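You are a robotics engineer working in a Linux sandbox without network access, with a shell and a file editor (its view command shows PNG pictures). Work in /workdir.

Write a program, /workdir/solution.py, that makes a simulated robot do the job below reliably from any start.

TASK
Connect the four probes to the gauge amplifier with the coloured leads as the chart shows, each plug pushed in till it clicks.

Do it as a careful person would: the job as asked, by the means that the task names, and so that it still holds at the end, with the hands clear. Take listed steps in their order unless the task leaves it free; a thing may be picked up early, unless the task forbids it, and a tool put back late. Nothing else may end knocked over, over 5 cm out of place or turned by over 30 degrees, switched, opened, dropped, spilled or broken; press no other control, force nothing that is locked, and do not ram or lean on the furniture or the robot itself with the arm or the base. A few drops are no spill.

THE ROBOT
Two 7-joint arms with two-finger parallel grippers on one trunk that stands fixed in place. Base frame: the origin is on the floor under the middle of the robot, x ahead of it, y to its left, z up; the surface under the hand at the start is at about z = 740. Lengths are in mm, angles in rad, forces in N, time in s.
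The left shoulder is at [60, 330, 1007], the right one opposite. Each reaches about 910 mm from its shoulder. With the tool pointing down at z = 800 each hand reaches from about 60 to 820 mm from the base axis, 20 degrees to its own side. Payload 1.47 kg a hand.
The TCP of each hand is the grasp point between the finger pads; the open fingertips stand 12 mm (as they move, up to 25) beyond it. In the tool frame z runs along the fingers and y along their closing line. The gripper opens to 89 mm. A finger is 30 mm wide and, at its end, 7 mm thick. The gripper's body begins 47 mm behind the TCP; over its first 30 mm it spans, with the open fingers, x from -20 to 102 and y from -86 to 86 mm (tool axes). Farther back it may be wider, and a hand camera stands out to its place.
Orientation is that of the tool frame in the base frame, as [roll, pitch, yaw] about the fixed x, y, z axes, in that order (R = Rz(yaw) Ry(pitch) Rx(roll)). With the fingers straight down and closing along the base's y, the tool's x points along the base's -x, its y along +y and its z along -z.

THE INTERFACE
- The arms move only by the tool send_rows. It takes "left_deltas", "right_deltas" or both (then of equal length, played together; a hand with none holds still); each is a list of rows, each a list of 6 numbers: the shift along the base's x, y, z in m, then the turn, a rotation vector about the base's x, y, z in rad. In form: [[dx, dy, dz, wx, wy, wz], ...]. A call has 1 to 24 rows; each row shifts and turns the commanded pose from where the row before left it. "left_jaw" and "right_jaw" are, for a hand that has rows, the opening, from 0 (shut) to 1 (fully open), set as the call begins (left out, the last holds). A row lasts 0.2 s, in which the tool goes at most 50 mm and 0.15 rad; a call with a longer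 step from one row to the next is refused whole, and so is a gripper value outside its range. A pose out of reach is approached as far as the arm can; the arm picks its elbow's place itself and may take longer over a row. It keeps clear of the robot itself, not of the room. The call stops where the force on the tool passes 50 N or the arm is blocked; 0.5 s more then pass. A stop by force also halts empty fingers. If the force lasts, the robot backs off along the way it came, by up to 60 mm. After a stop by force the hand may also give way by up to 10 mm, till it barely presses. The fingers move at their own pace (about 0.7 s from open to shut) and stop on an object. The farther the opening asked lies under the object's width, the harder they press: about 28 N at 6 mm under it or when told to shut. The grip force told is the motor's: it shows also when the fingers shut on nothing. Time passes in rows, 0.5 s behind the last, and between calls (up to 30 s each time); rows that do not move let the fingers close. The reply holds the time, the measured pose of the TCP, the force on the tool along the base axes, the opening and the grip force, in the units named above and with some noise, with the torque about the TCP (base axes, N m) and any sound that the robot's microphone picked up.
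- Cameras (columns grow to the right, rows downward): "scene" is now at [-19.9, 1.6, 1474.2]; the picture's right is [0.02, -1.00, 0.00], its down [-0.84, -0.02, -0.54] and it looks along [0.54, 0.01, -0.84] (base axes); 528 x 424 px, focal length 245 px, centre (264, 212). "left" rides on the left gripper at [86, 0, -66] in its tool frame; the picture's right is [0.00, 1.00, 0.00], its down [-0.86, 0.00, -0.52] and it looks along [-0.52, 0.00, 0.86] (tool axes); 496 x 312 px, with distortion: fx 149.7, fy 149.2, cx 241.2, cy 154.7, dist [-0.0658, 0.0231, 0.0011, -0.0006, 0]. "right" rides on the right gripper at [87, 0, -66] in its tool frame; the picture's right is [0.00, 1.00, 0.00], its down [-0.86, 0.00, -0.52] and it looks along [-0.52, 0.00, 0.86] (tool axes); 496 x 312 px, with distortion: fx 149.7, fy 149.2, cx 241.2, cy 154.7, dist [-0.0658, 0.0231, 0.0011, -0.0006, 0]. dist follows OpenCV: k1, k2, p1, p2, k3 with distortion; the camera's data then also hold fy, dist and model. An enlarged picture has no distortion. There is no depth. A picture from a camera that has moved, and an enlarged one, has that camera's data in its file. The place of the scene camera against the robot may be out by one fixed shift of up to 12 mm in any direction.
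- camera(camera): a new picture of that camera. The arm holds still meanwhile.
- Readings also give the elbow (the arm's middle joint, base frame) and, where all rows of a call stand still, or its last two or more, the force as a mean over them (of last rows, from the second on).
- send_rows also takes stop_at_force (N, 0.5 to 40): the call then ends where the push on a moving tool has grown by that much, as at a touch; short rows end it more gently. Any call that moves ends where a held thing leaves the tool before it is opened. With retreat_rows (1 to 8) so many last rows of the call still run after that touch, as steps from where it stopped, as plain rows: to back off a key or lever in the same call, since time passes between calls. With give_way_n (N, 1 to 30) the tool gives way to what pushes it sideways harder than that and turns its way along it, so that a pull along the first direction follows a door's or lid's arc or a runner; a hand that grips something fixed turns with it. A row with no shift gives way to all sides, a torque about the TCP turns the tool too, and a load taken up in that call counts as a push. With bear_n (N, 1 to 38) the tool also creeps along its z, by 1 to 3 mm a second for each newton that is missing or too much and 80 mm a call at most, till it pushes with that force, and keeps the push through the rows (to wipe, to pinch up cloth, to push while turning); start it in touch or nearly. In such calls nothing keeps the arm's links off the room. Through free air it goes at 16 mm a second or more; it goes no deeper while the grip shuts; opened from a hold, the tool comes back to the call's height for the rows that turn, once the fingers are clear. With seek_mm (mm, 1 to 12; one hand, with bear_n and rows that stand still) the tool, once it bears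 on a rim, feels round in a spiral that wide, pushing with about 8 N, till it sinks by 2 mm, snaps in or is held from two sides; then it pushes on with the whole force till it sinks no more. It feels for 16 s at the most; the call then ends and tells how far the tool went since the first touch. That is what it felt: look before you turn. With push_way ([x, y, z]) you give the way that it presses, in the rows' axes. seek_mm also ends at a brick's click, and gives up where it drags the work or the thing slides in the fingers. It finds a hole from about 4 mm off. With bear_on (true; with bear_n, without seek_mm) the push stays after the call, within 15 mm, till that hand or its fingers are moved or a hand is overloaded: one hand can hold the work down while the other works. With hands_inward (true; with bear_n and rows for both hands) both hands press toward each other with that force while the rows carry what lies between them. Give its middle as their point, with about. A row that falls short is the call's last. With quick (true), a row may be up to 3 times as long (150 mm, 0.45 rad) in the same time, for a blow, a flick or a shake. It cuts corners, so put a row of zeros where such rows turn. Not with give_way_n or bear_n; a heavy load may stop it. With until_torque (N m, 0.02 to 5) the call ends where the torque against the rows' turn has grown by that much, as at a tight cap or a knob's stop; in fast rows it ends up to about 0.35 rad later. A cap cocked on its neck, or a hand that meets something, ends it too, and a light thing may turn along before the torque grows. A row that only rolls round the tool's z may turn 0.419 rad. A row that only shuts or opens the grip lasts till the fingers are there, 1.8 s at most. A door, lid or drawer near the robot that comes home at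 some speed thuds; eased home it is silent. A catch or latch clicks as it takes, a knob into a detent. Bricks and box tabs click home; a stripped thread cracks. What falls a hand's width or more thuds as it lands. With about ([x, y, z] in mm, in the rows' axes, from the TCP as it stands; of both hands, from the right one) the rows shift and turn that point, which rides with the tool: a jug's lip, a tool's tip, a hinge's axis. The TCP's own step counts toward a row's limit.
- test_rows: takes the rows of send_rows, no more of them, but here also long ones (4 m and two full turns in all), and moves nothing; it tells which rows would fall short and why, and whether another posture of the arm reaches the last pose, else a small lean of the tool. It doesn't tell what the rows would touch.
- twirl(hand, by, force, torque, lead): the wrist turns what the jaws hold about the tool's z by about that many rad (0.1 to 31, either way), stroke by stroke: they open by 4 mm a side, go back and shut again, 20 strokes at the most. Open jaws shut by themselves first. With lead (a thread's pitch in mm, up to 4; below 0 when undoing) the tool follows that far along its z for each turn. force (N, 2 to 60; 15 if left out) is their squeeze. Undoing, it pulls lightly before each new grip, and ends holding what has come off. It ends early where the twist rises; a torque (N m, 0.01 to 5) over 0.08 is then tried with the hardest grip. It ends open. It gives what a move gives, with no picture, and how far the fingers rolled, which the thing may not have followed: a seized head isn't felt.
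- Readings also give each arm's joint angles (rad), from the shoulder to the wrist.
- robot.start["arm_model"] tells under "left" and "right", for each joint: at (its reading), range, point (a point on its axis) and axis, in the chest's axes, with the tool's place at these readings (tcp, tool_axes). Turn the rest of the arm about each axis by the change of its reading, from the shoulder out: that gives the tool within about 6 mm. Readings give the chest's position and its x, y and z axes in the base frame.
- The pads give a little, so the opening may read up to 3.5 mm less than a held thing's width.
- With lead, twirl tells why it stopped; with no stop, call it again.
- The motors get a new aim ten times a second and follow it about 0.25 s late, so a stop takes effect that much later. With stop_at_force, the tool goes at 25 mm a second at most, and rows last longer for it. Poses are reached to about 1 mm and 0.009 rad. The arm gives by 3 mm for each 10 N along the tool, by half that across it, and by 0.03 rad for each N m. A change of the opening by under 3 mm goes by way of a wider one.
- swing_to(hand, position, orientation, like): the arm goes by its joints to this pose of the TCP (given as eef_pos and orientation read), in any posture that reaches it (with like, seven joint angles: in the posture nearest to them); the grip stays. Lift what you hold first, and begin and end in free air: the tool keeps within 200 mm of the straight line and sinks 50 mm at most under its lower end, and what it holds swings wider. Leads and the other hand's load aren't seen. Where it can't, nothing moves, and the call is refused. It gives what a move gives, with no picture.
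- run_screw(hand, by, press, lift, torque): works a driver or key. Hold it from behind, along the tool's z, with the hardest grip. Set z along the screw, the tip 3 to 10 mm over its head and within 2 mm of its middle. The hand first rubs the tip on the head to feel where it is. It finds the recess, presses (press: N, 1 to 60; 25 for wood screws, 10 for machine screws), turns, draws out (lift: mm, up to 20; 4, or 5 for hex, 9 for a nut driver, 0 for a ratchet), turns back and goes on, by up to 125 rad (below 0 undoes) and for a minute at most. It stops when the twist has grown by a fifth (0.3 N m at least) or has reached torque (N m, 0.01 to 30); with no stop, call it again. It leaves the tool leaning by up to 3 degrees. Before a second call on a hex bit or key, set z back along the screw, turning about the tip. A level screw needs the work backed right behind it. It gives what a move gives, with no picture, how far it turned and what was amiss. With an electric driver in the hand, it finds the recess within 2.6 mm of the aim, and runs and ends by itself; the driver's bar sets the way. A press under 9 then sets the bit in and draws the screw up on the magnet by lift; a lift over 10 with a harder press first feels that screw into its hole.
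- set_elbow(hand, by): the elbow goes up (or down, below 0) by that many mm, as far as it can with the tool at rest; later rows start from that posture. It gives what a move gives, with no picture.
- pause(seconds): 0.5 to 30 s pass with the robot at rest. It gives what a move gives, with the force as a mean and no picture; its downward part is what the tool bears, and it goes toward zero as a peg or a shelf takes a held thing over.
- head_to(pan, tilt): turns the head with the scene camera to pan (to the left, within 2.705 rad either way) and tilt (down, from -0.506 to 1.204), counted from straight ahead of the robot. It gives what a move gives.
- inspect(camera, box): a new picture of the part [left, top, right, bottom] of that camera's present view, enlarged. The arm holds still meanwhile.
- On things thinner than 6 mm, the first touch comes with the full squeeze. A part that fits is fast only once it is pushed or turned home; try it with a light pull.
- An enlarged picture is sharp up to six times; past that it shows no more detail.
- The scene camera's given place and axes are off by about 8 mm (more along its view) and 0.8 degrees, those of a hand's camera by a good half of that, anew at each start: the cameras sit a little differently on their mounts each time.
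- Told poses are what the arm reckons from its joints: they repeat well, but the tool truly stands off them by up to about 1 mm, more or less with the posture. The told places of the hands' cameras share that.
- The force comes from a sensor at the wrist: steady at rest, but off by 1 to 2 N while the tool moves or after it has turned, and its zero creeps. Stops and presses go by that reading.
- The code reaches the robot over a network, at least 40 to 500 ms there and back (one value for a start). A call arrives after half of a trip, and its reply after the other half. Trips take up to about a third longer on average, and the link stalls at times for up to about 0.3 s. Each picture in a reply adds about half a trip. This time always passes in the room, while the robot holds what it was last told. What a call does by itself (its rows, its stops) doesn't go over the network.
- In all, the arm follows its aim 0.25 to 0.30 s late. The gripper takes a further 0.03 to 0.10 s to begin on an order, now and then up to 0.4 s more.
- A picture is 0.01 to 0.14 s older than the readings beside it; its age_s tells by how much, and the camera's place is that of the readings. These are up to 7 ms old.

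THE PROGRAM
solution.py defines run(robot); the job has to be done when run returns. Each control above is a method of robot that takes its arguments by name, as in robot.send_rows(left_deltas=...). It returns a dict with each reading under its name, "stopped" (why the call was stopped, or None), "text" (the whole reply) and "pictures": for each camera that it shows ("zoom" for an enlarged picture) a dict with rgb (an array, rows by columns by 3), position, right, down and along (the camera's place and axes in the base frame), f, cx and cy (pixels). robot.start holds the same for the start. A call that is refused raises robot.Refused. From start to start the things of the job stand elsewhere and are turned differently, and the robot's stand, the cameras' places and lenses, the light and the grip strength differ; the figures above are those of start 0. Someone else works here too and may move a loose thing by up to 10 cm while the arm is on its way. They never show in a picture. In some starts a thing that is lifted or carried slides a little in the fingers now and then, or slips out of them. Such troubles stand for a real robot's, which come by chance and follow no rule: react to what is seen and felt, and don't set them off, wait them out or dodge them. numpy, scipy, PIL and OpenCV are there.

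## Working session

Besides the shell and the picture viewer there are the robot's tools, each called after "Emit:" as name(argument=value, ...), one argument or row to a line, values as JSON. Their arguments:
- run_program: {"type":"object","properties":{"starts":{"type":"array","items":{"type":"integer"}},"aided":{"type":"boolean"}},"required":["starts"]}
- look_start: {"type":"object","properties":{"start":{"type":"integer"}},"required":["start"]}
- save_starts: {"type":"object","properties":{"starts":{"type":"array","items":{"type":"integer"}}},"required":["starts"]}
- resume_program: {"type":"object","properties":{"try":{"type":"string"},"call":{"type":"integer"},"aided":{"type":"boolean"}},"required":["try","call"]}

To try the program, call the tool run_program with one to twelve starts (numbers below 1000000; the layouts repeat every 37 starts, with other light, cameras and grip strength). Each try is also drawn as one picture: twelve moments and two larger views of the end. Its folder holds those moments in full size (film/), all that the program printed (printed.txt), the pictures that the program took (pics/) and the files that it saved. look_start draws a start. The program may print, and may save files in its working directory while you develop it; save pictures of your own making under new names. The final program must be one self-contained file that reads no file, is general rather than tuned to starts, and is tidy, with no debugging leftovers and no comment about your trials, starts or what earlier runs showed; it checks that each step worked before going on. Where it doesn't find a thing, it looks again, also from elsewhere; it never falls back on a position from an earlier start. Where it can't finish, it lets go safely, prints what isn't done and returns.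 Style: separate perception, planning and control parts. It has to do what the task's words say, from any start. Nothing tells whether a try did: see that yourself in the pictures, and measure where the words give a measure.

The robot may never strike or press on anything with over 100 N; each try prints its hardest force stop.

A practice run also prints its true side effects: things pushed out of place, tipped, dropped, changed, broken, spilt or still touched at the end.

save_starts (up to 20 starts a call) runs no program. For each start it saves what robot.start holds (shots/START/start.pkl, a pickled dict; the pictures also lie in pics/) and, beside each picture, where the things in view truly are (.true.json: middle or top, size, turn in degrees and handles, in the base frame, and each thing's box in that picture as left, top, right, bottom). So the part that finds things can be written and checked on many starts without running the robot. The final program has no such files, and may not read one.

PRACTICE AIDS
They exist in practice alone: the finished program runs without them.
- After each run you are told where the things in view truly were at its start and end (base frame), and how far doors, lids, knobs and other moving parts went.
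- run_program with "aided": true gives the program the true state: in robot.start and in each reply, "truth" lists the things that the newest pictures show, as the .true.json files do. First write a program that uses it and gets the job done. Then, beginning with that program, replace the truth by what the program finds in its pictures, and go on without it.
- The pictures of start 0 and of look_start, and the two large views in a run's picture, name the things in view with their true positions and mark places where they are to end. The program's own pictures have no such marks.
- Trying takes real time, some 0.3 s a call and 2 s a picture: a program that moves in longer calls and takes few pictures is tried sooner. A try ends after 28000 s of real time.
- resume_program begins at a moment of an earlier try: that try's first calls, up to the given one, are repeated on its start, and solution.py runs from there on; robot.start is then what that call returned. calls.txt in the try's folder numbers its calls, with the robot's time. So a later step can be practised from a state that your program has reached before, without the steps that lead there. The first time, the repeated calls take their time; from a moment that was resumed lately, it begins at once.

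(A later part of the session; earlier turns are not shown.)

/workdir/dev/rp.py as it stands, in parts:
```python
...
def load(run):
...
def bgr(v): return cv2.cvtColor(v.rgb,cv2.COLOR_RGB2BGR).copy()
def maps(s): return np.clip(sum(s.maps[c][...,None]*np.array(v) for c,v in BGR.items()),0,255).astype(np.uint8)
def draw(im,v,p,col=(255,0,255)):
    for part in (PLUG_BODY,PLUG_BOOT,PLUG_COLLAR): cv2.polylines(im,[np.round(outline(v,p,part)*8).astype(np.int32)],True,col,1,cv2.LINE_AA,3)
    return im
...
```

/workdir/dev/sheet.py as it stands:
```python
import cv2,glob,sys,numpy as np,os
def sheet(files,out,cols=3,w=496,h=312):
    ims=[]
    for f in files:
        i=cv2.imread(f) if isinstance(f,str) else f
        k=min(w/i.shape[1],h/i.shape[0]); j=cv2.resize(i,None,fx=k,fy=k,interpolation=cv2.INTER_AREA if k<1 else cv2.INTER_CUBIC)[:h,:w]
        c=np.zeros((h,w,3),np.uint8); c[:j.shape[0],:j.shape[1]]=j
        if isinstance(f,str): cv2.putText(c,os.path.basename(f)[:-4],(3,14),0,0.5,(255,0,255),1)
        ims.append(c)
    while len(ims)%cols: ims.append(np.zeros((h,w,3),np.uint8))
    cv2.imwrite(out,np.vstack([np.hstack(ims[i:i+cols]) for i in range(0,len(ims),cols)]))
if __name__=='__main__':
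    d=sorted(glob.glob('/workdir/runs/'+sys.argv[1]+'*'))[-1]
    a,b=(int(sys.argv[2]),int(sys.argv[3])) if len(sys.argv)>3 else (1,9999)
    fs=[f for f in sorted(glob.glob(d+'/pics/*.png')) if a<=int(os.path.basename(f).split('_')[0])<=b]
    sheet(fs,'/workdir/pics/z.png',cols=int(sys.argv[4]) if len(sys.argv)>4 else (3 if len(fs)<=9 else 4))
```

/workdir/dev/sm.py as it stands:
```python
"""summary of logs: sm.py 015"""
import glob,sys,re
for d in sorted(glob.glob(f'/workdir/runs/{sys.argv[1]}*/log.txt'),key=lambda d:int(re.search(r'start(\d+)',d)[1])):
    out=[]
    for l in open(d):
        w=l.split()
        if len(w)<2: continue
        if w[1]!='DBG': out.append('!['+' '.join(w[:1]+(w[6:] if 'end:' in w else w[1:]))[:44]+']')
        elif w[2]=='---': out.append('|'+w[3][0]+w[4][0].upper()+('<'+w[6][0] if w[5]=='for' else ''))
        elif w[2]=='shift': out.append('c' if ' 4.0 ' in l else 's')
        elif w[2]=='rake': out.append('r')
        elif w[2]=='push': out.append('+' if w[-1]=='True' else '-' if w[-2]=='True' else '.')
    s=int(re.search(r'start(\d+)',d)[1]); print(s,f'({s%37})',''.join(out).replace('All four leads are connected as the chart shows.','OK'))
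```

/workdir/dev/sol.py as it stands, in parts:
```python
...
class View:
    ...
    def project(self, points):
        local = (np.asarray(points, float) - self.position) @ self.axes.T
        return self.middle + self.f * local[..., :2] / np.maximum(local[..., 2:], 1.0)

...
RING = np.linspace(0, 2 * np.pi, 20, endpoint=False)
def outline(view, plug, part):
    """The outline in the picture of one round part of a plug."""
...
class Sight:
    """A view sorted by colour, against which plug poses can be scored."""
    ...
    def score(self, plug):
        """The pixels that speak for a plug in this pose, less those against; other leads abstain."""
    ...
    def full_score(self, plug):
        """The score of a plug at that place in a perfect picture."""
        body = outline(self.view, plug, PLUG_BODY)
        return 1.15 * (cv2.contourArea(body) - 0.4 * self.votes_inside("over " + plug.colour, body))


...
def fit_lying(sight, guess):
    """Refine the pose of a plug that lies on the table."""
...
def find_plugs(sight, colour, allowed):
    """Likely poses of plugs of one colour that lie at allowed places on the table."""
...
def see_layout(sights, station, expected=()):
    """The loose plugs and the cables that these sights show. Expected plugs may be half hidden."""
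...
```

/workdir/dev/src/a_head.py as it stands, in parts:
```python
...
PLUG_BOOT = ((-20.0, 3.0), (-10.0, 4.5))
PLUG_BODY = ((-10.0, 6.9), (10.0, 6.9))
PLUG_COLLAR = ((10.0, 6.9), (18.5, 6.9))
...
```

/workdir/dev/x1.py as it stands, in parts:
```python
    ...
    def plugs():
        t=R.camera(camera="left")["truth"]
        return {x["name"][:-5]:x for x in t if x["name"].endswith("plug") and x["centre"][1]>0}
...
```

Emit:
run_program(
  starts=[141,137,136,138,131,120,134,135,129,119,126,146],
)

```text
start 141: the program ran to its end; ended at 373 s after 219 calls; force stops 0; side effects: none; picture: runs/022_start141/film.png
truly, at the start (base frame, mm): red lead middle [435.0, 81.0, 744.0]; red plug middle [417.0, 365.0, 747.0], turned 5.0 degrees; red plug middle [443.0, -201.0, 747.0], turned -179.0 degrees; yellow lead middle [250.0, -12.0, 742.0]; yellow plug middle [244.0, 273.0, 747.0], turned 5.0 degrees; yellow plug middle [257.0, -298.0, 747.0], turned 5.0 degrees; blue lead middle [439.0, 15.0, 744.0]; blue plug middle [439.0, 289.0, 747.0], turned -169.0 degrees; blue plug middle [428.0, -256.0, 747.0], turned 10.0 degrees; green lead middle [360.0, 47.0, 742.0]; green plug middle [374.0, 325.0, 747.0], turned 162.0 degrees; green plug middle [348.0, -230.0, 747.0], turned 1.0 degrees; wiring chart middle [761.0, 6.0, 908.0], turned -89.0 degrees
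truly, at the end (base frame, mm): red lead middle [391.0, 32.0, 773.0]; red plug middle [491.0, 218.0, 846.0], turned -88.0 degrees; red plug middle [491.0, -160.0, 792.0], turned 87.0 degrees; yellow lead middle [356.0, 53.0, 779.0]; yellow plug middle [491.0, 166.0, 846.0], turned -154.0 degrees; yellow plug middle [491.0, -68.0, 792.0], turned 88.0 degrees; blue lead middle [392.0, -60.0, 774.0]; blue plug middle [491.0, 114.0, 846.0], turned 89.0 degrees; blue plug middle [491.0, -252.0, 792.0], turned -88.0 degrees; green lead middle [360.0, -17.0, 776.0]; green plug middle [491.0, 62.0, 846.0], turned -80.0 degrees; green plug middle [490.0, -114.0, 793.0], turned 76.0 degrees; rest post middle [435.0, 810.0, 778.0], turned -90.0 degrees; data tag middle [360.0, 810.0, 757.0], turned -90.0 degrees
219 All four leads are connected as the chart shows.

start 137: the program ran to its end; ended at 442 s after 215 calls; force stops 0; side effects: none; picture: runs/022_start137/film.png
truly, at the start (base frame, mm): red lead middle [366.0, 33.0, 743.0]; red plug middle [430.0, 304.0, 747.0], turned -40.0 degrees; red plug middle [353.0, -251.0, 747.0], turned 32.0 degrees; yellow lead middle [282.0, 20.0, 742.0]; yellow plug middle [282.0, 306.0, 747.0], turned 4.0 degrees; yellow plug middle [282.0, -266.0, 747.0], turned 4.0 degrees; blue lead middle [443.0, 75.0, 743.0]; blue plug middle [455.0, 348.0, 747.0], turned 179.0 degrees; blue plug middle [404.0, -196.0, 747.0], turned -5.0 degrees; green lead middle [400.0, 212.0, 742.0]; green plug middle [338.0, 482.0, 747.0], turned -170.0 degrees; green plug middle [464.0, -57.0, 747.0], turned 11.0 degrees; wiring chart middle [764.0, 104.0, 908.0], turned -88.0 degrees
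truly, at the end (base frame, mm): red lead middle [391.0, 126.0, 778.0]; red plug middle [491.0, 318.0, 846.0], turned -85.0 degrees; red plug middle [491.0, -60.0, 792.0], turned -92.0 degrees; yellow lead middle [358.0, 164.0, 778.0]; yellow plug middle [491.0, 266.0, 846.0], turned -102.0 degrees; yellow plug middle [491.0, 32.0, 792.0], turned -91.0 degrees; blue lead middle [391.0, 36.0, 773.0]; blue plug middle [491.0, 214.0, 846.0], turned 88.0 degrees; blue plug middle [491.0, -152.0, 792.0], turned -92.0 degrees; green lead middle [398.0, 41.0, 777.0]; green plug middle [491.0, 162.0, 846.0], turned -88.0 degrees; green plug middle [491.0, -14.0, 792.0], turned -93.0 degrees
215 All four leads are connected as the chart shows.

start 136: the program ran to its end; ended at 404 s after 203 calls; force stops 0; side effects: none; picture: runs/022_start136/film.png
truly, at the start (base frame, mm): red lead middle [469.0, -87.0, 742.0]; red plug middle [484.0, 199.0, 747.0], turned 177.0 degrees; red plug middle [458.0, -372.0, 747.0], turned -2.0 degrees; yellow lead middle [419.0, 162.0, 742.0]; yellow plug middle [472.0, 441.0, 747.0], turned -10.0 degrees; yellow plug middle [349.0, -112.0, 747.0], turned -13.0 degrees; blue lead middle [516.0, -22.0, 743.0]; blue plug middle [520.0, 256.0, 747.0], turned 179.0 degrees; blue plug middle [516.0, -300.0, 747.0], turned 0.0 degrees; green lead middle [366.0, 16.0, 746.0]; green plug middle [340.0, 291.0, 747.0], turned -174.0 degrees; green plug middle [404.0, -256.0, 747.0], turned 8.0 degrees; wiring chart middle [815.0, 43.0, 908.0], turned -91.0 degrees
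truly, at the end (base frame, mm): red lead middle [435.0, 79.0, 779.0]; red plug middle [541.0, 268.0, 846.0], turned -90.0 degrees; red plug middle [541.0, -110.0, 792.0], turned -91.0 degrees; yellow lead middle [411.0, 111.0, 774.0]; yellow plug middle [541.0, 216.0, 846.0], turned -82.0 degrees; yellow plug middle [541.0, -18.0, 792.0], turned -91.0 degrees; blue lead middle [441.0, -16.0, 773.0]; blue plug middle [540.0, 164.0, 845.0], turned -84.0 degrees; blue plug middle [541.0, -202.0, 792.0], turned -92.0 degrees; green lead middle [413.0, 56.0, 781.0]; green plug middle [541.0, 112.0, 846.0], turned -93.0 degrees; green plug middle [541.0, -64.0, 792.0], turned -93.0 degrees
203 All four leads are connected as the chart shows.

start 138: the program ran to its end; ended at 302 s after 166 calls; force stops 0; side effects: none; picture: runs/022_start138/film.png
truly, at the start (base frame, mm): red lead middle [437.0, -100.0, 742.0]; red plug middle [403.0, 184.0, 747.0], turned -174.0 degrees; red plug middle [474.0, -383.0, 747.0], turned 8.0 degrees; yellow lead middle [376.0, 79.0, 743.0]; yellow plug middle [426.0, 360.0, 747.0], turned -10.0 degrees; yellow plug middle [328.0, -200.0, 747.0], turned 177.0 degrees; blue lead middle [466.0, -28.0, 743.0]; blue plug middle [455.0, 250.0, 747.0], turned -178.0 degrees; blue plug middle [481.0, -305.0, 747.0], turned 4.0 degrees; green lead middle [360.0, 14.0, 743.0]; green plug middle [342.0, 284.0, 747.0], turned 179.0 degrees; green plug middle [371.0, -253.0, 747.0], turned -20.0 degrees; wiring chart middle [819.0, 12.0, 908.0], turned -90.0 degrees
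truly, at the end (base frame, mm): red lead middle [440.0, 30.0, 773.0]; red plug middle [541.0, 218.0, 846.0], turned -89.0 degrees; red plug middle [541.0, -160.0, 792.0], turned 94.0 degrees; yellow lead middle [408.0, 66.0, 778.0]; yellow plug middle [541.0, 166.0, 846.0], turned -85.0 degrees; yellow plug middle [541.0, -68.0, 792.0], turned -89.0 degrees; blue lead middle [442.0, -65.0, 775.0]; blue plug middle [541.0, 114.0, 846.0], turned -80.0 degrees; blue plug middle [541.0, -252.0, 792.0], turned 91.0 degrees; green lead middle [411.0, -10.0, 777.0]; green plug middle [541.0, 62.0, 846.0], turned -91.0 degrees; green plug middle [541.0, -114.0, 792.0], turned 112.0 degrees; data tag middle [410.0, 810.0, 757.0], turned -90.0 degrees
166 All four leads are connected as the chart shows.

start 131: the program ran to its end; ended at 474 s after 230 calls; force stops 0; side effects: none; picture: runs/022_start131/film.png
truly, at the start (base frame, mm): red lead middle [538.0, -1.0, 743.0]; red plug middle [524.0, 283.0, 747.0], turned -177.0 degrees; red plug middle [562.0, -284.0, 747.0], turned 2.0 degrees; yellow lead middle [364.0, -120.0, 743.0]; yellow plug middle [324.0, 161.0, 747.0], turned 10.0 degrees; yellow plug middle [416.0, -401.0, 747.0], turned 18.0 degrees; blue lead middle [522.0, -118.0, 743.0]; blue plug middle [547.0, 157.0, 747.0], turned 172.0 degrees; blue plug middle [510.0, -395.0, 747.0], turned -4.0 degrees; green lead middle [389.0, -33.0, 743.0]; green plug middle [375.0, 244.0, 747.0], turned 4.0 degrees; green plug middle [405.0, -308.0, 748.0], turned -155.0 degrees; wiring chart middle [858.0, -38.0, 908.0], turned -90.0 degrees
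truly, at the end (base frame, mm): red lead middle [487.0, -14.0, 773.0]; red plug middle [591.0, 168.0, 846.0], turned -91.0 degrees; red plug middle [591.0, -210.0, 792.0], turned 100.0 degrees; yellow lead middle [458.0, 5.0, 778.0]; yellow plug middle [591.0, 116.0, 846.0], turned -96.0 degrees; yellow plug middle [591.0, -118.0, 792.0], turned -92.0 degrees; blue lead middle [493.0, -113.0, 774.0]; blue plug middle [591.0, 64.0, 846.0], turned -90.0 degrees; blue plug middle [591.0, -302.0, 792.0], turned 101.0 degrees; green lead middle [466.0, -50.0, 777.0]; green plug middle [590.0, 12.0, 847.0], turned 106.0 degrees; green plug middle [591.0, -164.0, 792.0], turned 89.0 degrees; data tag middle [460.0, 760.0, 757.0], turned -90.0 degrees
230 All four leads are connected as the chart shows.

start 120: the program ran to its end; ended at 289 s after 165 calls; force stops 0; side effects: none; picture: runs/022_start120/film.png
truly, at the start (base frame, mm): red lead middle [439.0, 64.0, 742.0]; red plug middle [470.0, 349.0, 747.0], turned 173.0 degrees; red plug middle [412.0, -219.0, 747.0], turned -5.0 degrees; yellow lead middle [293.0, -35.0, 742.0]; yellow plug middle [300.0, 251.0, 747.0], turned 2.0 degrees; yellow plug middle [287.0, -321.0, 747.0], turned 3.0 degrees; blue lead middle [486.0, 7.0, 743.0]; blue plug middle [514.0, 283.0, 747.0], turned 174.0 degrees; blue plug middle [463.0, -270.0, 747.0], turned -4.0 degrees; green lead middle [385.0, -106.0, 742.0]; green plug middle [409.0, 171.0, 747.0], turned 164.0 degrees; green plug middle [362.0, -382.0, 747.0], turned -2.0 degrees; wiring chart middle [809.0, -60.0, 908.0], turned -90.0 degrees
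truly, at the end (base frame, mm): red lead middle [438.0, -16.0, 772.0]; red plug middle [540.0, 168.0, 845.0], turned -24.0 degrees; red plug middle [541.0, -210.0, 792.0], turned -89.0 degrees; yellow lead middle [406.0, 1.0, 777.0]; yellow plug middle [541.0, 116.0, 846.0], turned -75.0 degrees; yellow plug middle [541.0, -118.0, 792.0], turned 102.0 degrees; blue lead middle [444.0, -105.0, 773.0]; blue plug middle [541.0, 64.0, 846.0], turned 90.0 degrees; blue plug middle [541.0, -302.0, 793.0], turned -90.0 degrees; green lead middle [411.0, -59.0, 777.0]; green plug middle [541.0, 12.0, 846.0], turned -69.0 degrees; green plug middle [540.0, -164.0, 793.0], turned -85.0 degrees; data tag middle [410.0, 760.0, 757.0], turned -90.0 degrees; rest post middle [485.0, 760.0, 778.0], turned -90.0 degrees; clamp sleeve middle [560.0, 760.0, 801.0], turned -90.0 degrees
165 All four leads are connected as the chart shows.

start 134: the program ran to its end; ended at 416 s after 253 calls; force stops 0; side effects: none; picture: runs/022_start134/film.png
truly, at the start (base frame, mm): red lead middle [407.0, 92.0, 742.0]; red plug middle [445.0, 376.0, 747.0], turned 172.0 degrees; red plug middle [373.0, -191.0, 747.0], turned -6.0 degrees; yellow lead middle [331.0, 72.0, 742.0]; yellow plug middle [355.0, 357.0, 747.0], turned -1.0 degrees; yellow plug middle [307.0, -213.0, 747.0], turned -1.0 degrees; blue lead middle [468.0, 88.0, 742.0]; blue plug middle [504.0, 363.0, 747.0], turned 172.0 degrees; blue plug middle [433.0, -186.0, 747.0], turned -4.0 degrees; green lead middle [445.0, -70.0, 749.0]; green plug middle [454.0, 208.0, 747.0], turned -179.0 degrees; green plug middle [416.0, -344.0, 747.0], turned -9.0 degrees; wiring chart middle [761.0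, 52.0, 908.0], turned -88.0 degrees
truly, at the end (base frame, mm): red lead middle [384.0, 19.0, 781.0]; red plug middle [491.0, 218.0, 846.0], turned -83.0 degrees; red plug middle [491.0, -160.0, 792.0], turned -90.0 degrees; yellow lead middle [357.0, 60.0, 778.0]; yellow plug middle [491.0, 166.0, 846.0], turned -89.0 degrees; yellow plug middle [491.0, -68.0, 792.0], turned -90.0 degrees; blue lead middle [391.0, -46.0, 780.0]; blue plug middle [491.0, 114.0, 846.0], turned -73.0 degrees; blue plug middle [491.0, -252.0, 792.0], turned -90.0 degrees; green lead middle [378.0, -24.0, 783.0]; green plug middle [491.0, 62.0, 846.0], turned 90.0 degrees; green plug middle [491.0, -114.0, 792.0], turned 91.0 degrees; rest post middle [435.0, 810.0, 778.0], turned -90.0 degrees
253 All four leads are connected as the chart shows.

start 135: the program ran to its end; ended at 333 s after 179 calls; force stops 0; side effects: none; picture: runs/022_start135/film.png
truly, at the start (base frame, mm): red lead middle [372.0, -94.0, 742.0]; red plug middle [380.0, 192.0, 747.0], turned 178.0 degrees; red plug middle [368.0, -380.0, 747.0], turned 0.0 degrees; yellow lead middle [242.0, -47.0, 742.0]; yellow plug middle [261.0, 238.0, 747.0], turned 0.0 degrees; yellow plug middle [224.0, -333.0, 747.0], turned 0.0 degrees; blue lead middle [423.0, 111.0, 743.0]; blue plug middle [435.0, 388.0, 747.0], turned 177.0 degrees; blue plug middle [416.0, -167.0, 747.0], turned -1.0 degrees; green lead middle [349.0, 37.0, 742.0]; green plug middle [382.0, 313.0, 747.0], turned 163.0 degrees; green plug middle [318.0, -239.0, 747.0], turned -4.0 degrees; wiring chart middle [769.0, -20.0, 908.0], turned -91.0 degrees
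truly, at the end (base frame, mm): red lead middle [389.0, 36.0, 774.0]; red plug middle [491.0, 218.0, 846.0], turned 88.0 degrees; red plug middle [491.0, -160.0, 792.0], turned -88.0 degrees; yellow lead middle [357.0, 62.0, 778.0]; yellow plug middle [491.0, 166.0, 846.0], turned -77.0 degrees; yellow plug middle [491.0, -68.0, 792.0], turned -80.0 degrees; blue lead middle [392.0, -55.0, 773.0]; blue plug middle [491.0, 114.0, 846.0], turned 86.0 degrees; blue plug middle [491.0, -252.0, 791.0], turned -89.0 degrees; green lead middle [362.0, -16.0, 775.0]; green plug middle [491.0, 62.0, 846.0], turned 72.0 degrees; green plug middle [491.0, -114.0, 792.0], turned -89.0 degrees; rest post middle [435.0, 810.0, 778.0], turned -90.0 degrees; data tag middle [360.0, 810.0, 757.0], turned -90.0 degrees
179 All four leads are connected as the chart shows.

start 129: the program ran to its end; ended at 416 s after 216 calls; force stops 0; side effects: none; picture: runs/022_start129/film.png
truly, at the start (base frame, mm): red lead middle [455.0, 74.0, 742.0]; red plug middle [434.0, 360.0, 747.0], turned -176.0 degrees; red plug middle [479.0, -210.0, 747.0], turned 5.0 degrees; yellow lead middle [434.0, -63.0, 742.0]; yellow plug middle [376.0, 217.0, 747.0], turned 15.0 degrees; yellow plug middle [491.0, -342.0, 747.0], turned 15.0 degrees; blue lead middle [526.0, -16.0, 743.0]; blue plug middle [518.0, 261.0, 747.0], turned -179.0 degrees; blue plug middle [538.0, -294.0, 747.0], turned 3.0 degrees; green lead middle [569.0, -34.0, 742.0]; green plug middle [568.0, 245.0, 747.0], turned 165.0 degrees; green plug middle [571.0, -311.0, 747.0], turned 3.0 degrees; wiring chart middle [868.0, 53.0, 908.0], turned -89.0 degrees
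truly, at the end (base frame, mm): red lead middle [489.0, 35.0, 774.0]; red plug middle [590.0, 218.0, 847.0], turned -137.0 degrees; red plug middle [591.0, -160.0, 792.0], turned -92.0 degrees; yellow lead middle [456.0, 51.0, 778.0]; yellow plug middle [591.0, 166.0, 846.0], turned -80.0 degrees; yellow plug middle [591.0, -68.0, 792.0], turned 100.0 degrees; blue lead middle [494.0, -63.0, 772.0]; blue plug middle [591.0, 114.0, 846.0], turned 65.0 degrees; blue plug middle [591.0, -252.0, 792.0], turned -89.0 degrees; green lead middle [461.0, -5.0, 777.0]; green plug middle [591.0, 62.0, 846.0], turned -90.0 degrees; green plug middle [591.0, -114.0, 793.0], turned -89.0 degrees
216 All four leads are connected as the chart shows.

start 119: the program ran to its end; ended at 363 s after 216 calls; force stops 0; side effects: none; picture: runs/022_start119/film.png
truly, at the start (base frame, mm): red lead middle [474.0, -162.0, 742.0]; red plug middle [467.0, 124.0, 747.0], turned 178.0 degrees; red plug middle [486.0, -447.0, 747.0], turned 3.0 degrees; yellow lead middle [257.0, -156.0, 742.0]; yellow plug middle [294.0, 128.0, 747.0], turned -4.0 degrees; yellow plug middle [221.0, -439.0, 747.0], turned -3.0 degrees; blue lead middle [444.0, 36.0, 742.0]; blue plug middle [456.0, 313.0, 747.0], turned 176.0 degrees; blue plug middle [435.0, -242.0, 747.0], turned -1.0 degrees; green lead middle [400.0, -61.0, 743.0]; green plug middle [479.0, 202.0, 747.0], turned -28.0 degrees; green plug middle [349.0, -331.0, 747.0], turned -1.0 degrees; wiring chart middle [759.0, -60.0, 908.0], turned -90.0 degrees
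truly, at the end (base frame, mm): red lead middle [388.0, -18.0, 775.0]; red plug middle [491.0, 168.0, 846.0], turned 88.0 degrees; red plug middle [491.0, -210.0, 792.0], turned -90.0 degrees; yellow lead middle [357.0, 13.0, 778.0]; yellow plug middle [491.0, 116.0, 846.0], turned 79.0 degrees; yellow plug middle [490.0, -118.0, 792.0], turned -67.0 degrees; blue lead middle [394.0, -105.0, 772.0]; blue plug middle [491.0, 64.0, 846.0], turned 81.0 degrees; blue plug middle [491.0, -302.0, 792.0], turned -89.0 degrees; green lead middle [361.0, -54.0, 777.0]; green plug middle [491.0, 12.0, 846.0], turned 64.0 degrees; green plug middle [491.0, -164.0, 793.0], turned -89.0 degrees; rest post middle [435.0, 760.0, 778.0], turned -90.0 degrees; data tag middle [360.0, 760.0, 757.0], turned -90.0 degrees; clamp sleeve middle [510.0, 760.0, 801.0], turned -90.0 degrees
216 All four leads are connected as the chart shows.

start 126: the program ran to its end; ended at 442 s after 230 calls; force stops 0; side effects: none; picture: runs/022_start126/film.png
truly, at the start (base frame, mm): red lead middle [448.0, 82.0, 742.0]; red plug middle [452.0, 369.0, 747.0], turned 179.0 degrees; red plug middle [449.0, -203.0, 747.0], turned 1.0 degrees; yellow lead middle [310.0, -138.0, 743.0]; yellow plug middle [259.0, 141.0, 747.0], turned 11.0 degrees; yellow plug middle [365.0, -415.0, 747.0], turned -177.0 degrees; blue lead middle [406.0, -93.0, 743.0]; blue plug middle [396.0, 184.0, 747.0], turned -178.0 degrees; blue plug middle [420.0, -370.0, 747.0], turned 3.0 degrees; green lead middle [352.0, -30.0, 743.0]; green plug middle [353.0, 246.0, 747.0], turned 1.0 degrees; green plug middle [351.0, -303.0, 748.0], turned -158.0 degrees; wiring chart middle [759.0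, -10.0, 908.0], turned -90.0 degrees
truly, at the end (base frame, mm): red lead middle [389.0, 38.0, 771.0]; red plug middle [491.0, 218.0, 846.0], turned 84.0 degrees; red plug middle [491.0, -160.0, 793.0], turned -87.0 degrees; yellow lead middle [380.0, 9.0, 782.0]; yellow plug middle [491.0, 166.0, 846.0], turned -83.0 degrees; yellow plug middle [491.0, -68.0, 792.0], turned -92.0 degrees; blue lead middle [384.0, -57.0, 780.0]; blue plug middle [491.0, 114.0, 846.0], turned -82.0 degrees; blue plug middle [491.0, -252.0, 792.0], turned 98.0 degrees; green lead middle [383.0, -51.0, 774.0]; green plug middle [491.0, 62.0, 846.0], turned -62.0 degrees; green plug middle [491.0, -114.0, 792.0], turned -90.0 degrees; rest post middle [435.0, 810.0, 778.0], turned -90.0 degrees; data tag middle [360.0, 810.0, 757.0], turned -90.0 degrees
230 All four leads are connected as the chart shows.

start 146: the program ran to its end; ended at 333 s after 189 calls; force stops 0; side effects: none; picture: runs/022_start146/film.png
truly, at the start (base frame, mm): red lead middle [393.0, -158.0, 742.0]; red plug middle [394.0, 128.0, 747.0], turned 179.0 degrees; red plug middle [395.0, -443.0, 747.0], turned 1.0 degrees; yellow lead middle [265.0, -140.0, 742.0]; yellow plug middle [269.0, 146.0, 747.0], turned 3.0 degrees; yellow plug middle [261.0, -425.0, 747.0], turned 3.0 degrees; blue lead middle [456.0, -91.0, 743.0]; blue plug middle [453.0, 187.0, 747.0], turned -180.0 degrees; blue plug middle [463.0, -368.0, 747.0], turned 2.0 degrees; green lead middle [324.0, 13.0, 742.0]; green plug middle [332.0, 291.0, 747.0], turned 163.0 degrees; green plug middle [317.0, -264.0, 747.0], turned 2.0 degrees; wiring chart middle [769.0, -61.0, 908.0], turned -89.0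 degrees
truly, at the end (base frame, mm): red lead middle [392.0, -22.0, 773.0]; red plug middle [491.0, 168.0, 846.0], turned -90.0 degrees; red plug middle [491.0, -210.0, 792.0], turned 88.0 degrees; yellow lead middle [335.0, -75.0, 773.0]; yellow plug middle [491.0, 116.0, 846.0], turned -76.0 degrees; yellow plug middle [263.0, -344.0, 747.0], turned 172.0 degrees; blue lead middle [393.0, -116.0, 775.0]; blue plug middle [491.0, 64.0, 846.0], turned -89.0 degrees; blue plug middle [491.0, -302.0, 792.0], turned 91.0 degrees; green lead middle [361.0, -66.0, 775.0]; green plug middle [491.0, 12.0, 846.0], turned -103.0 degrees; green plug middle [491.0, -164.0, 792.0], turned 100.0 degrees; rest post middle [435.0, 760.0, 778.0], turned -90.0 degrees; data tag middle [360.0, 760.0, 757.0], turned -90.0 degrees; clamp sleeve middle [510.0, 760.0, 801.0], turned -90.0 degrees
CRASH
```

```bash
cd /workdir; tail -40 runs/022_start146/log.txt; python3 dev/sm.py 022
```

```text
139 DBG close [386.5 179.4 747. ] [0.2 0.7 0. ] 0 120 3 0.78
142 DBG take [ 0.2 -0.3 -0.5] 14.1 [ 0.1 -0.2 -0.2]
145 DBG held [ 1.8 -1.6 -0.8] 0.4 0.85 14.1
147 DBG push [-22.8  78.4 125. ] [-11.8  -0.4   4.6] False True
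151 DBG seated 0.2 -0.3 0.87
154 DBG --- green left None 3 3 270
156 DBG close [331.7 298.8 747. ] [0.2 0.9 0. ] 0 87 1 0.77
159 DBG take [ 0.2 -0.3  0.3] 14.1 [0.1 0.5 0.4]
162 DBG held [ 1.4 -1.3 -1.4] -1.0 0.83 14.1
164 DBG push [-22.5 -77.5 126.2] [-10.2   0.9   2.1] False True
168 DBG seated 0.0 -0.2 0.87
171 DBG --- yellow left None 2 2 298
173 DBG close [270.2 141.2 747. ] [-0.   0.4  0. ] 0 89 0 0.81
176 DBG take [ 0.5 -0.2 -0.2] 14.1 [ 0.  -0.1 -0.5]
178 DBG held [-0.9 -1.3  0.8] 0.9 0.89 14.1
180 DBG push [-21.9  26.5 125.1] [-15.4   0.2   6. ] False True
184 DBG seated 0.7 -0.3 0.89
187 DBG --- yellow right None 1 1 327
189 DBG lifted (array([ 2.6, -1.4,  0. ]), np.float64(0.53)) (array([ 0.1, -0.7,  0.4]), -41, np.float64(0.49))
189 DBG close [ 266.1 -341.1  747. ] [ 2.6 -1.4  0. ] 0 172 -6 0.53
189 Traceback (most recent call last):
  File "solution.py", line 1625, in run
    try: _run(rec)
         ~~~~^^^^^
  File "solution.py", line 1606, in run
    job.connect_all()
    ~~~~~~~~~~~~~~~^^
  File "solution.py", line 1587, in connect_all
    worked = self.attempt(self.work_on, end, yielding_to, loose, layout)
  File "solution.py", line 1556, in attempt
    step(end, *arguments)
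    ~~~~^^^^^^^^^^^^^^^^^
  File "solution.py", line 1549, in work_on
    self.move_aside(end, plug, layout, risk)
    ~~~~~~~~~~~~~~~^^^^^^^^^^^^^^^^^^^^^^^^^
  File "solution.py", line 1526, in move_aside
    print("DBG shift", (shift.pinch.place - plug.centre).round(), shift.pinch.width, shift.pinch.run_up, round(shift.room), (shift.place - shift.pinch.place).round())
                                                                                                         ~~~~~^^^^^^^^^^^^
OverflowError: cannot convert float infinity to integer

119 (8) |rLr|gLc|rLs|rRc|bL+|rL+|rR+|gL+|gR+|bR+|yL+|yR+![216 All four leads are connected as the char]
120 (9) |gL+|bL+|rL+|rR+|bR+|gR+|yR+|yL+![165 All four leads are connected as the char]
126 (15) |rRc|rRs|gRs|bR+|gLs|rRs|gL+|bL+|rL+|gR+|yL+|yR+|rR+![230 All four leads are connected as the char]
129 (18) |gLr|gRr|gLc|bL+|gL+|gR+|rL+|rRs|rR+|bR+|yR+|yL+![216 All four leads are connected as the char]
131 (20) |rRr|bLc|rRs|rR+|bR+|bLs|rL+|bL+|gRs|gR+|gL+|yL+|yR+![230 All four leads are connected as the char]
134 (23) |gLr|bLs|gLs|rLs|bL+|gL+|rL+|yL+|yR+|bR<rs|rRs|bR<gs|gR+|rR+|bR+![253 All four leads are connected as the char]
135 (24) |gL+|rL+|bL+|rRs|bR+|gR+|rR+|yL+|yR+![179 All four leads are connected as the char]
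136 (25) |bLr|yRs|rR+|gR+|bR+|bL+|rLs|gL+|yL+|yR+|rL+![203 All four leads are connected as the char]
137 (26) |gRr|bLc|bL+|rL+|gRs|rRs|rR+|bR+|gL+|gR+|yL+|yR+![215 All four leads are connected as the char]
138 (27) |bR+|bL+|gR+|rR+|rL+|gL+|yL+|yR+![166 All four leads are connected as the char]
141 (30) |rRc|bLr|bLs|bL+|rR+|rLs|rL+|gR+|bR+|gL+|yR+|yL+![219 All four leads are connected as the char]
146 (35) |bLr|bRs|bR+|bLs|bL+|gR+|rR+|rL+|gL+|yL+|yR![189 Traceback (most recent call last):]![File "solution.py", line 1625, in run]![try: _run(rec)]![File "solution.py", line 1606, in run]![File "solution.py", line 1587, in connect_al]![worked = self.attempt(self.work_on, end, yie]![File "solution.py", line 1556, in attempt]![step(end, *arguments)]![File "solution.py", line 1549, in work_on]![self.move_aside(end, plug, layout, risk)]![File "solution.py", line 1526, in move_aside]![print("DBG shift", (shift.pinch.place - plug]![OverflowError: cannot convert float infinity]
```

```bash
cd /workdir/dev && cat ev.py rp.py sv.py t29.py; python3 ev.py 146:189
```

```text
"""ev.py run:call ... : shows the last hand picture before each call, and the readings"""
from rp import *
ims=[];C={}
for a in sys.argv[1:]:
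    r,i=a.split(':'); i=int(i)
    if r not in C: C[r]=load('*_start'+r)
    log,job,view=C[r]
    while log[i][0]!='send_rows' and not (log[i][0]=='inspect' and log[i][1]['camera']!='scene'): i-=1
    j=max(j for j in range(i+1) if log[j][0]=='inspect'); ims.append(tag(bgr(view(j)),f'{r}:{j}'))
    if i!=j:
        n,k,x=log[i]; h='left' if 'left_deltas' in k else 'right'; d=np.array(k[h+'_deltas'])
        print(a,h,'cmd',(d.sum(0)[:3]*1000).round(1),'loc',job.station.panels[h].local(x[h+'_eef_pos']).round(1),np.array(x[h+'_eef_pos'])[:2].round(),'yaw',round(np.degrees(wrap(x[h+'_orientation'][2]-np.pi))),'F',x[h+'_wrist_force'],'T',x[h+'_torque'],'j4',x[h+'_joint angles'][3],(x['stopped'] or '')[:17],len(d))
sheet(ims,'/workdir/pics/z.png',4,400,252)
"""offline helpers: load(run) -> (log, job with station measured)"""
import pickle,glob,sys
sys.path.insert(0,'/workdir/dev')
import sol
from sol import *
from sheet import sheet
np.set_printoptions(suppress=True,precision=2,linewidth=170)
class Replay:
    class Refused(Exception): pass
    def __init__(s,log): s.log=log; s.start=log[0][2]; s.i=0
    def __getattr__(s,n):
        def f(**k):
            j=s.i+1
            if n=='send_rows' and s.log[j][0]!=n: return s.last
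            while s.log[j][0]!=n: j+=1
            s.i=j
            if n=='send_rows': s.last=s.log[j][2]
            return s.log[j][2]
        return f
def load(run):
    d=sorted(glob.glob('/workdir/runs/'+run))[-1]
    log=pickle.load(open(d+'/rec.pkl','rb'))
    sol.print=lambda *a,**k:None
    job=Job(Replay(log))
    try:
        P,W,F=pickle.load(open(d+'/st.pkl','rb'))
        job.station=Station({h:Panel(PROBES if n=='probes' else AMPLIFIER,c,y) for h,(n,c,y) in P.items()},{End(*e):i for e,i in W.items()})
        job.scene.fix=F['scene']
        for h in SIDE: job.hands[h].camera.fix=F[h]
    except FileNotFoundError:
        for h in job.hands.values(): h.park()
        job.find_station()
        pickle.dump(({h:(p.shape.name,p.centre,p.yaw) for h,p in job.station.panels.items()},{tuple(e):i for e,i in job.station.wiring.items()},{'scene':job.scene.fix,**{h:job.hands[h].camera.fix for h in SIDE}}),open(d+'/st.pkl','wb'))
    sol.print=print
    def view(i):
        n,k,r=log[i]; c=k['camera']
        return View(r['pictures'].get('zoom') or r['pictures'][c],job.scene.fix if c=='scene' else job.hands[c].camera.fix)
    return log,job,view
BGR={'red':(0,0,255),'yellow':(0,255,255),'green':(0,255,0),'blue':(255,80,0),'black':(90,90,90)}
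def bgr(v): return cv2.cvtColor(v.rgb,cv2.COLOR_RGB2BGR).copy()
def maps(s): return np.clip(sum(s.maps[c][...,None]*np.array(v) for c,v in BGR.items()),0,255).astype(np.uint8)
def draw(im,v,p,col=(255,0,255)):
    for part in (PLUG_BODY,PLUG_BOOT,PLUG_COLLAR): cv2.polylines(im,[np.round(outline(v,p,part)*8).astype(np.int32)],True,col,1,cv2.LINE_AA,3)
    return im
def tag(im,t): cv2.putText(im,str(t),(3,16),0,0.55,(255,0,255),1); return im
"""sv.py run call... : top-down mosaics of surveys ending at these calls"""
from rp import *
def top(job,view,i):
    c=job.station.centre; g=plane_grid(np.array([c[0]-170,c[1],743.]),heading(-np.pi/2),heading(np.pi),560,230,1.5)
    out=np.zeros(g.shape[:2]+(3,),np.uint8)
    for j in (i-1,i):
        v=view(j); m=v.shows(g); out[m]=v.sample(bgr(v),g)[m]
    return tag(out,i)
if __name__=='__main__':
    log,job,view=load('*_start'+sys.argv[1]); print(job.station.centre)
    sheet([top(job,view,int(i)) for i in sys.argv[2:]],'/workdir/pics/z.png',2,747,307)
"""replans recorded close looks: t29.py run:call ..."""
from rp import *
import time
for a in sys.argv[1:]:
    r,j=a.split(':'); j=int(j); log,job,view=load('01[578]_start'+r); st=job.station
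    d=sorted(glob.glob('/workdir/runs/01[578]_start'+r))[-1]
    for w in [l.split() for l in open(d+'/log.txt')]:
        if int(w[0])>=j: break
        if len(w)>4 and w[2]=='---': end=End(w[3],w[4]); i=int(w[0])
        if len(w)>4 and w[2]=='push' and w[-1]=='True': st.seated.add(end)
    ov=see_layout([Sight(view(i-1)),Sight(view(i))],st); loose=assign_ends(st,ov)
    cl=see_layout([Sight(view(j))],st,loose.values()); p=find_again(loose[end],cl,ov); L=merged(cl,ov); t=time.time()
    g=plan_grip(st,L,end,p,[]); s=plan_shift(st,L,end,p,lambda x:0,[]); k=hemmed_in(st,p,st.seated) and plan_rake(st,L,end,p,[])
    print(a,end.colour,'grip',g and g.gap,'shift',s and ((s.pinch.place-p.centre).round().tolist(),s.pinch.width,s.pinch.run_up,round(s.room),(s.place-s.pinch.place).round().tolist()),'rake',k and ((k[0]-p.centre).round().tolist(),np.degrees(k[1]).round().tolist()),round(time.time()-t,1))
```

```bash
cd /workdir/dev && cat > t30.py <<'E'
from rp import *
log,job,view=load('022_start146'); st=job.station
ov=see_layout([Sight(view(186)),Sight(view(187))],st)
print(ov.plugs)
s=Sight(view(189))
cl=see_layout([s],st,ov.plugs); print(cl.plugs)
for g in find_plugs(s,'yellow',st.on_bench): print(g, fit_lying(s,g))
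for g in find_plugs(ov.sights[1],'yellow',st.on_bench): print('far',g, fit_lying(ov.sights[1],g))
ims=[]
for sg,p in ((ov.sights[1],ov.plugs[0]),(s,cl.plugs[0])):
    v=sg.view; c=v.project(p.centre).astype(int); r=int(50*v.f/np.linalg.norm(v.position-p.centre))
    for im in (bgr(v),draw(maps(sg),v,p)):
        ims.append(cv2.resize(im[max(0,c[1]-r):c[1]+r,max(0,c[0]-r):c[0]+r],(400,400),interpolation=cv2.INTER_CUBIC))
sheet(ims,'/workdir/pics/z.png',4,400,400)
cv2.imwrite('/workdir/pics/z2.png',bgr(view(187)))
E
python3 t30.py
```

```text
[Plug(colour='yellow', centre=array([ 263.51, -339.64,  747.  ]), yaw=np.float64(3.107184177678074), pitch=0.0, score=np.float64(0.8868100561093859))]
[Plug(colour='yellow', centre=array([ 266.11, -341.05,  747.  ]), yaw=np.float64(3.005115360355426), pitch=0.0, score=np.float64(0.5317315297483564))]
Plug(colour='yellow', centre=array([ 264.34, -340.88,  747.  ]), yaw=np.float64(4.39822971502571), pitch=0.0, score=0.0) Plug(colour='yellow', centre=array([ 264.25, -340.36,  747.  ]), yaw=np.float64(4.446867490211078), pitch=0.0, score=np.float64(0.9614063165947054))
far Plug(colour='yellow', centre=array([ 263.26, -340.02,  747.  ]), yaw=np.float64(3.141592653589793), pitch=0.0, score=0.0) Plug(colour='yellow', centre=array([ 263.51, -339.64,  747.  ]), yaw=np.float64(3.107184177678074), pitch=0.0, score=np.float64(0.8868100561093859))
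```

View /workdir/pics/z.png

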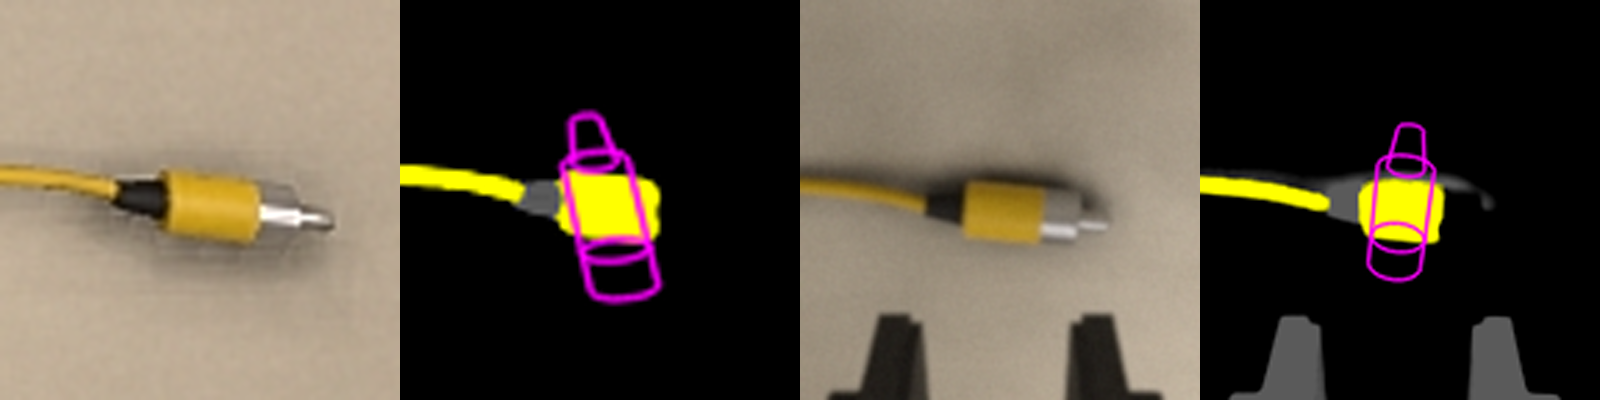

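```bash
cd /workdir/dev && cat > t30.py <<'E'
from rp import *
log,job,view=load('022_start146'); st=job.station
s=Sight(view(187)); v=s.view
g=find_plugs(s,'yellow',st.on_bench)[0]
for yaw in RING:
    p=replace(g,yaw=yaw)
    body,boot,col=(outline(v,p,x) for x in (PLUG_BODY,PLUG_BOOT,PLUG_COLLAR))
    a,sh=cv2.intersectConvexConvex(boot,body); a2,sh2=cv2.intersectConvexConvex(body,col)
    print(round(np.degrees(yaw)),round(s.score(p)/s.full_score(p),2),[round(cv2.contourArea(x)) for x in (body,boot,col)],round(a),round(a2))
print(cv2.__version__)
E
python3 t30.py
```

```text
0 0.67 [280, 80, 142] 25 44
18 0.22 [271, 76, 128] 14 26
36 0.45 [255, 71, 110] 2 6
54 0.37 [266, 75, 118] 11 15
72 0.44 [276, 78, 135] 23 35
90 0.42 [284, 80, 149] 32 51
108 0.34 [284, 80, 157] 38 63
126 0.43 [285, 79, 161] 40 68
144 0.25 [283, 78, 161] 39 66
162 -0.1 [285, 78, 157] 34 58
180 0.83 [280, 76, 147] 26 43
198 0.31 [271, 73, 131] 16 24
216 0.46 [255, 68, 111] 3 3
234 0.43 [266, 71, 127] 9 19
252 0.67 [276, 75, 142] 21 39
270 0.67 [284, 79, 153] 30 55
288 0.33 [284, 80, 158] 36 65
306 0.35 [285, 81, 160] 39 69
324 0.13 [283, 81, 156] 38 67
342 -0.26 [285, 82, 152] 34 58
4.12.0
```

```bash
cd /workdir && ls runs/022_start146 runs/022_start146/film | head -40; ls shots | head -50; ls shots/0 shots/0/pics 2>/dev/null; cat dev/ed.py; cat dev/ol.py dev/drift.py; nproc; df -h . | tail -1
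```

```text
runs/022_start146:
calls.txt
film
film.png
log.txt
pics
printed.txt
rec.pkl
solution.py
st.pkl

runs/022_start146/film:
00_0s.png
01_12s.png
02_42s.png
03_56s.png
04_74s.png
05_104s.png
06_124s.png
07_160s.png
08_190s.png
09_227s.png
10_285s.png
11_333s.png
0
1
10
11
12
13
14
15
16
17
18
19
2
20
21
22
23
24
25
26
27
28
29
3
30
31
32
33
34
35
36
4
5
6
7
8
9
shots/0:
pics
start.pkl

shots/0/pics:
000_left.json
000_left.png
000_left.true.json
000_right.json
000_right.png
000_right.true.json
000_scene.json
000_scene.png
000_scene.true.json
def sub(path, old, new):
    path='/workdir/dev/src/'+path
    s=open(path).read(); assert s.count(old)==1,(path,s.count(old),old); open(path,'w').write(s.replace(old,new))
def between(path, first, after, new):
    path='/workdir/dev/src/'+path
    s=open(path).read(); a=s.index(first); b=s.index(after,a) if after else len(s); open(path,'w').write(s[:a]+new+s[b:])
"""outliers in logs"""
import glob,re,sys,numpy as np
for d in sorted(glob.glob(f'/workdir/runs/{sys.argv[1]}*/log.txt')):
    s=re.search(r'start(\d+)',d)[1]
    for l in open(d):
        a=re.findall(r'\[([^\]]*)\]',l); w=l.split(); bad=False
        if 'DBG close' in l: bad=np.linalg.norm(np.array(a[1].split(),float))>3.5 or float(w[-1])<0.55 or abs(int(w[-2]))>9
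        if 'DBG held' in l: o=np.array(a[0].split(),float); bad=abs(o[0])>3.8 or abs(o[2])>1.8 or abs(float(w[-3]))>4.5 or float(w[-2])<0.7
        if 'DBG seated' in l: bad=abs(float(w[-3]))>2.8 and float(w[-1])>0.3
        if 'DBG cal' in l: bad=float(w[-1])>0.3 or int(w[-2]) not in(20,25)
        if 'lifted' in l: bad=True
        if bad: print(s,l.strip().replace('DBG ','').replace('np.float64','').replace('array',''))
"""how loose plugs moved in each step"""
from rp import *
import os
def steps(d):
    if os.path.exists(d+'/steps.pkl'): return pickle.load(open(d+'/steps.pkl','rb'))
    L=[l.split() for l in open(d+'/log.txt')]
    if len(L)<10: return []
    log,job,view=load(d.split('/')[-1]); st=job.station; S=[]
    for w in L:
        if len(w)>4 and w[2]=='---':
            end=End(w[3],w[4]); i=int(w[0])
            if log[i][1].get('camera')!='scene': continue
            loose=assign_ends(st,see_layout([Sight(view(i-1)),Sight(view(i))],st))
            f=lambda c:np.array([st.centre[0]-c[0],c[1]-st.centre[1]])
            S.append(dict(i=i,end=tuple(end),loose={tuple(e):(f(p.centre),p.yaw) for e,p in loose.items()},socket=f(st.socket(end)),did='fail'))
        if len(w)>4 and w[2]=='push' and w[-1]=='True': st.seated.add(end); S[-1]['did']='in'
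        if len(w)>2 and w[2] in('shift','rake'): S[-1]['did']=w[2]
    pickle.dump(S,open(d+'/steps.pkl','wb')); return S
if __name__=='__main__':
    R=[];O=[]
    for d in sorted(glob.glob('/workdir/runs/'+sys.argv[1]+'_*')):
        S=steps(d)
        for a,b in zip(S,S[1:]):
            for e,(p,yaw) in a['loose'].items():
                if e==a['end']: continue
                q=b['loose'].get(e,(np.array([999,0]),0))[0]
                if e[0]==a['end'][0] and a['did']=='in':
                    me=a['loose'][a['end']][0]
                    R.append([np.linalg.norm(p-me)-np.linalg.norm(p-a['socket']),me[0],p[0],q[0]-p[0],e[1]=='left'])
                if q[0]>270 and q[0]-p[0]>8 or q[0]-p[0]>50: O.append(f"{d[-2:]}:{a['i']} {a['end'][0][0]}{a['end'][1][0]} {a['did']} -> {e[0][0]}{e[1][0]}{'*' if len([x for x in a['loose'] if x[0]==e[0]])==1 else ''} {p[0]:.0f}>{q[0]:.0f}")
    R=np.array(R); print('; '.join(O))
    for lo,hi in ((-200,0),(0,40),(40,80),(80,120),(120,160),(160,400)):
        m=(R[:,0]>lo)&(R[:,0]<=hi); print('surplus',lo,hi,[f'{r[2]:.0f}{r[3]:+.0f}' for r in sorted(R[m].tolist(),key=lambda r:r[2])])
2
/dev/vda        252G  5.0G   77G   7% /
```

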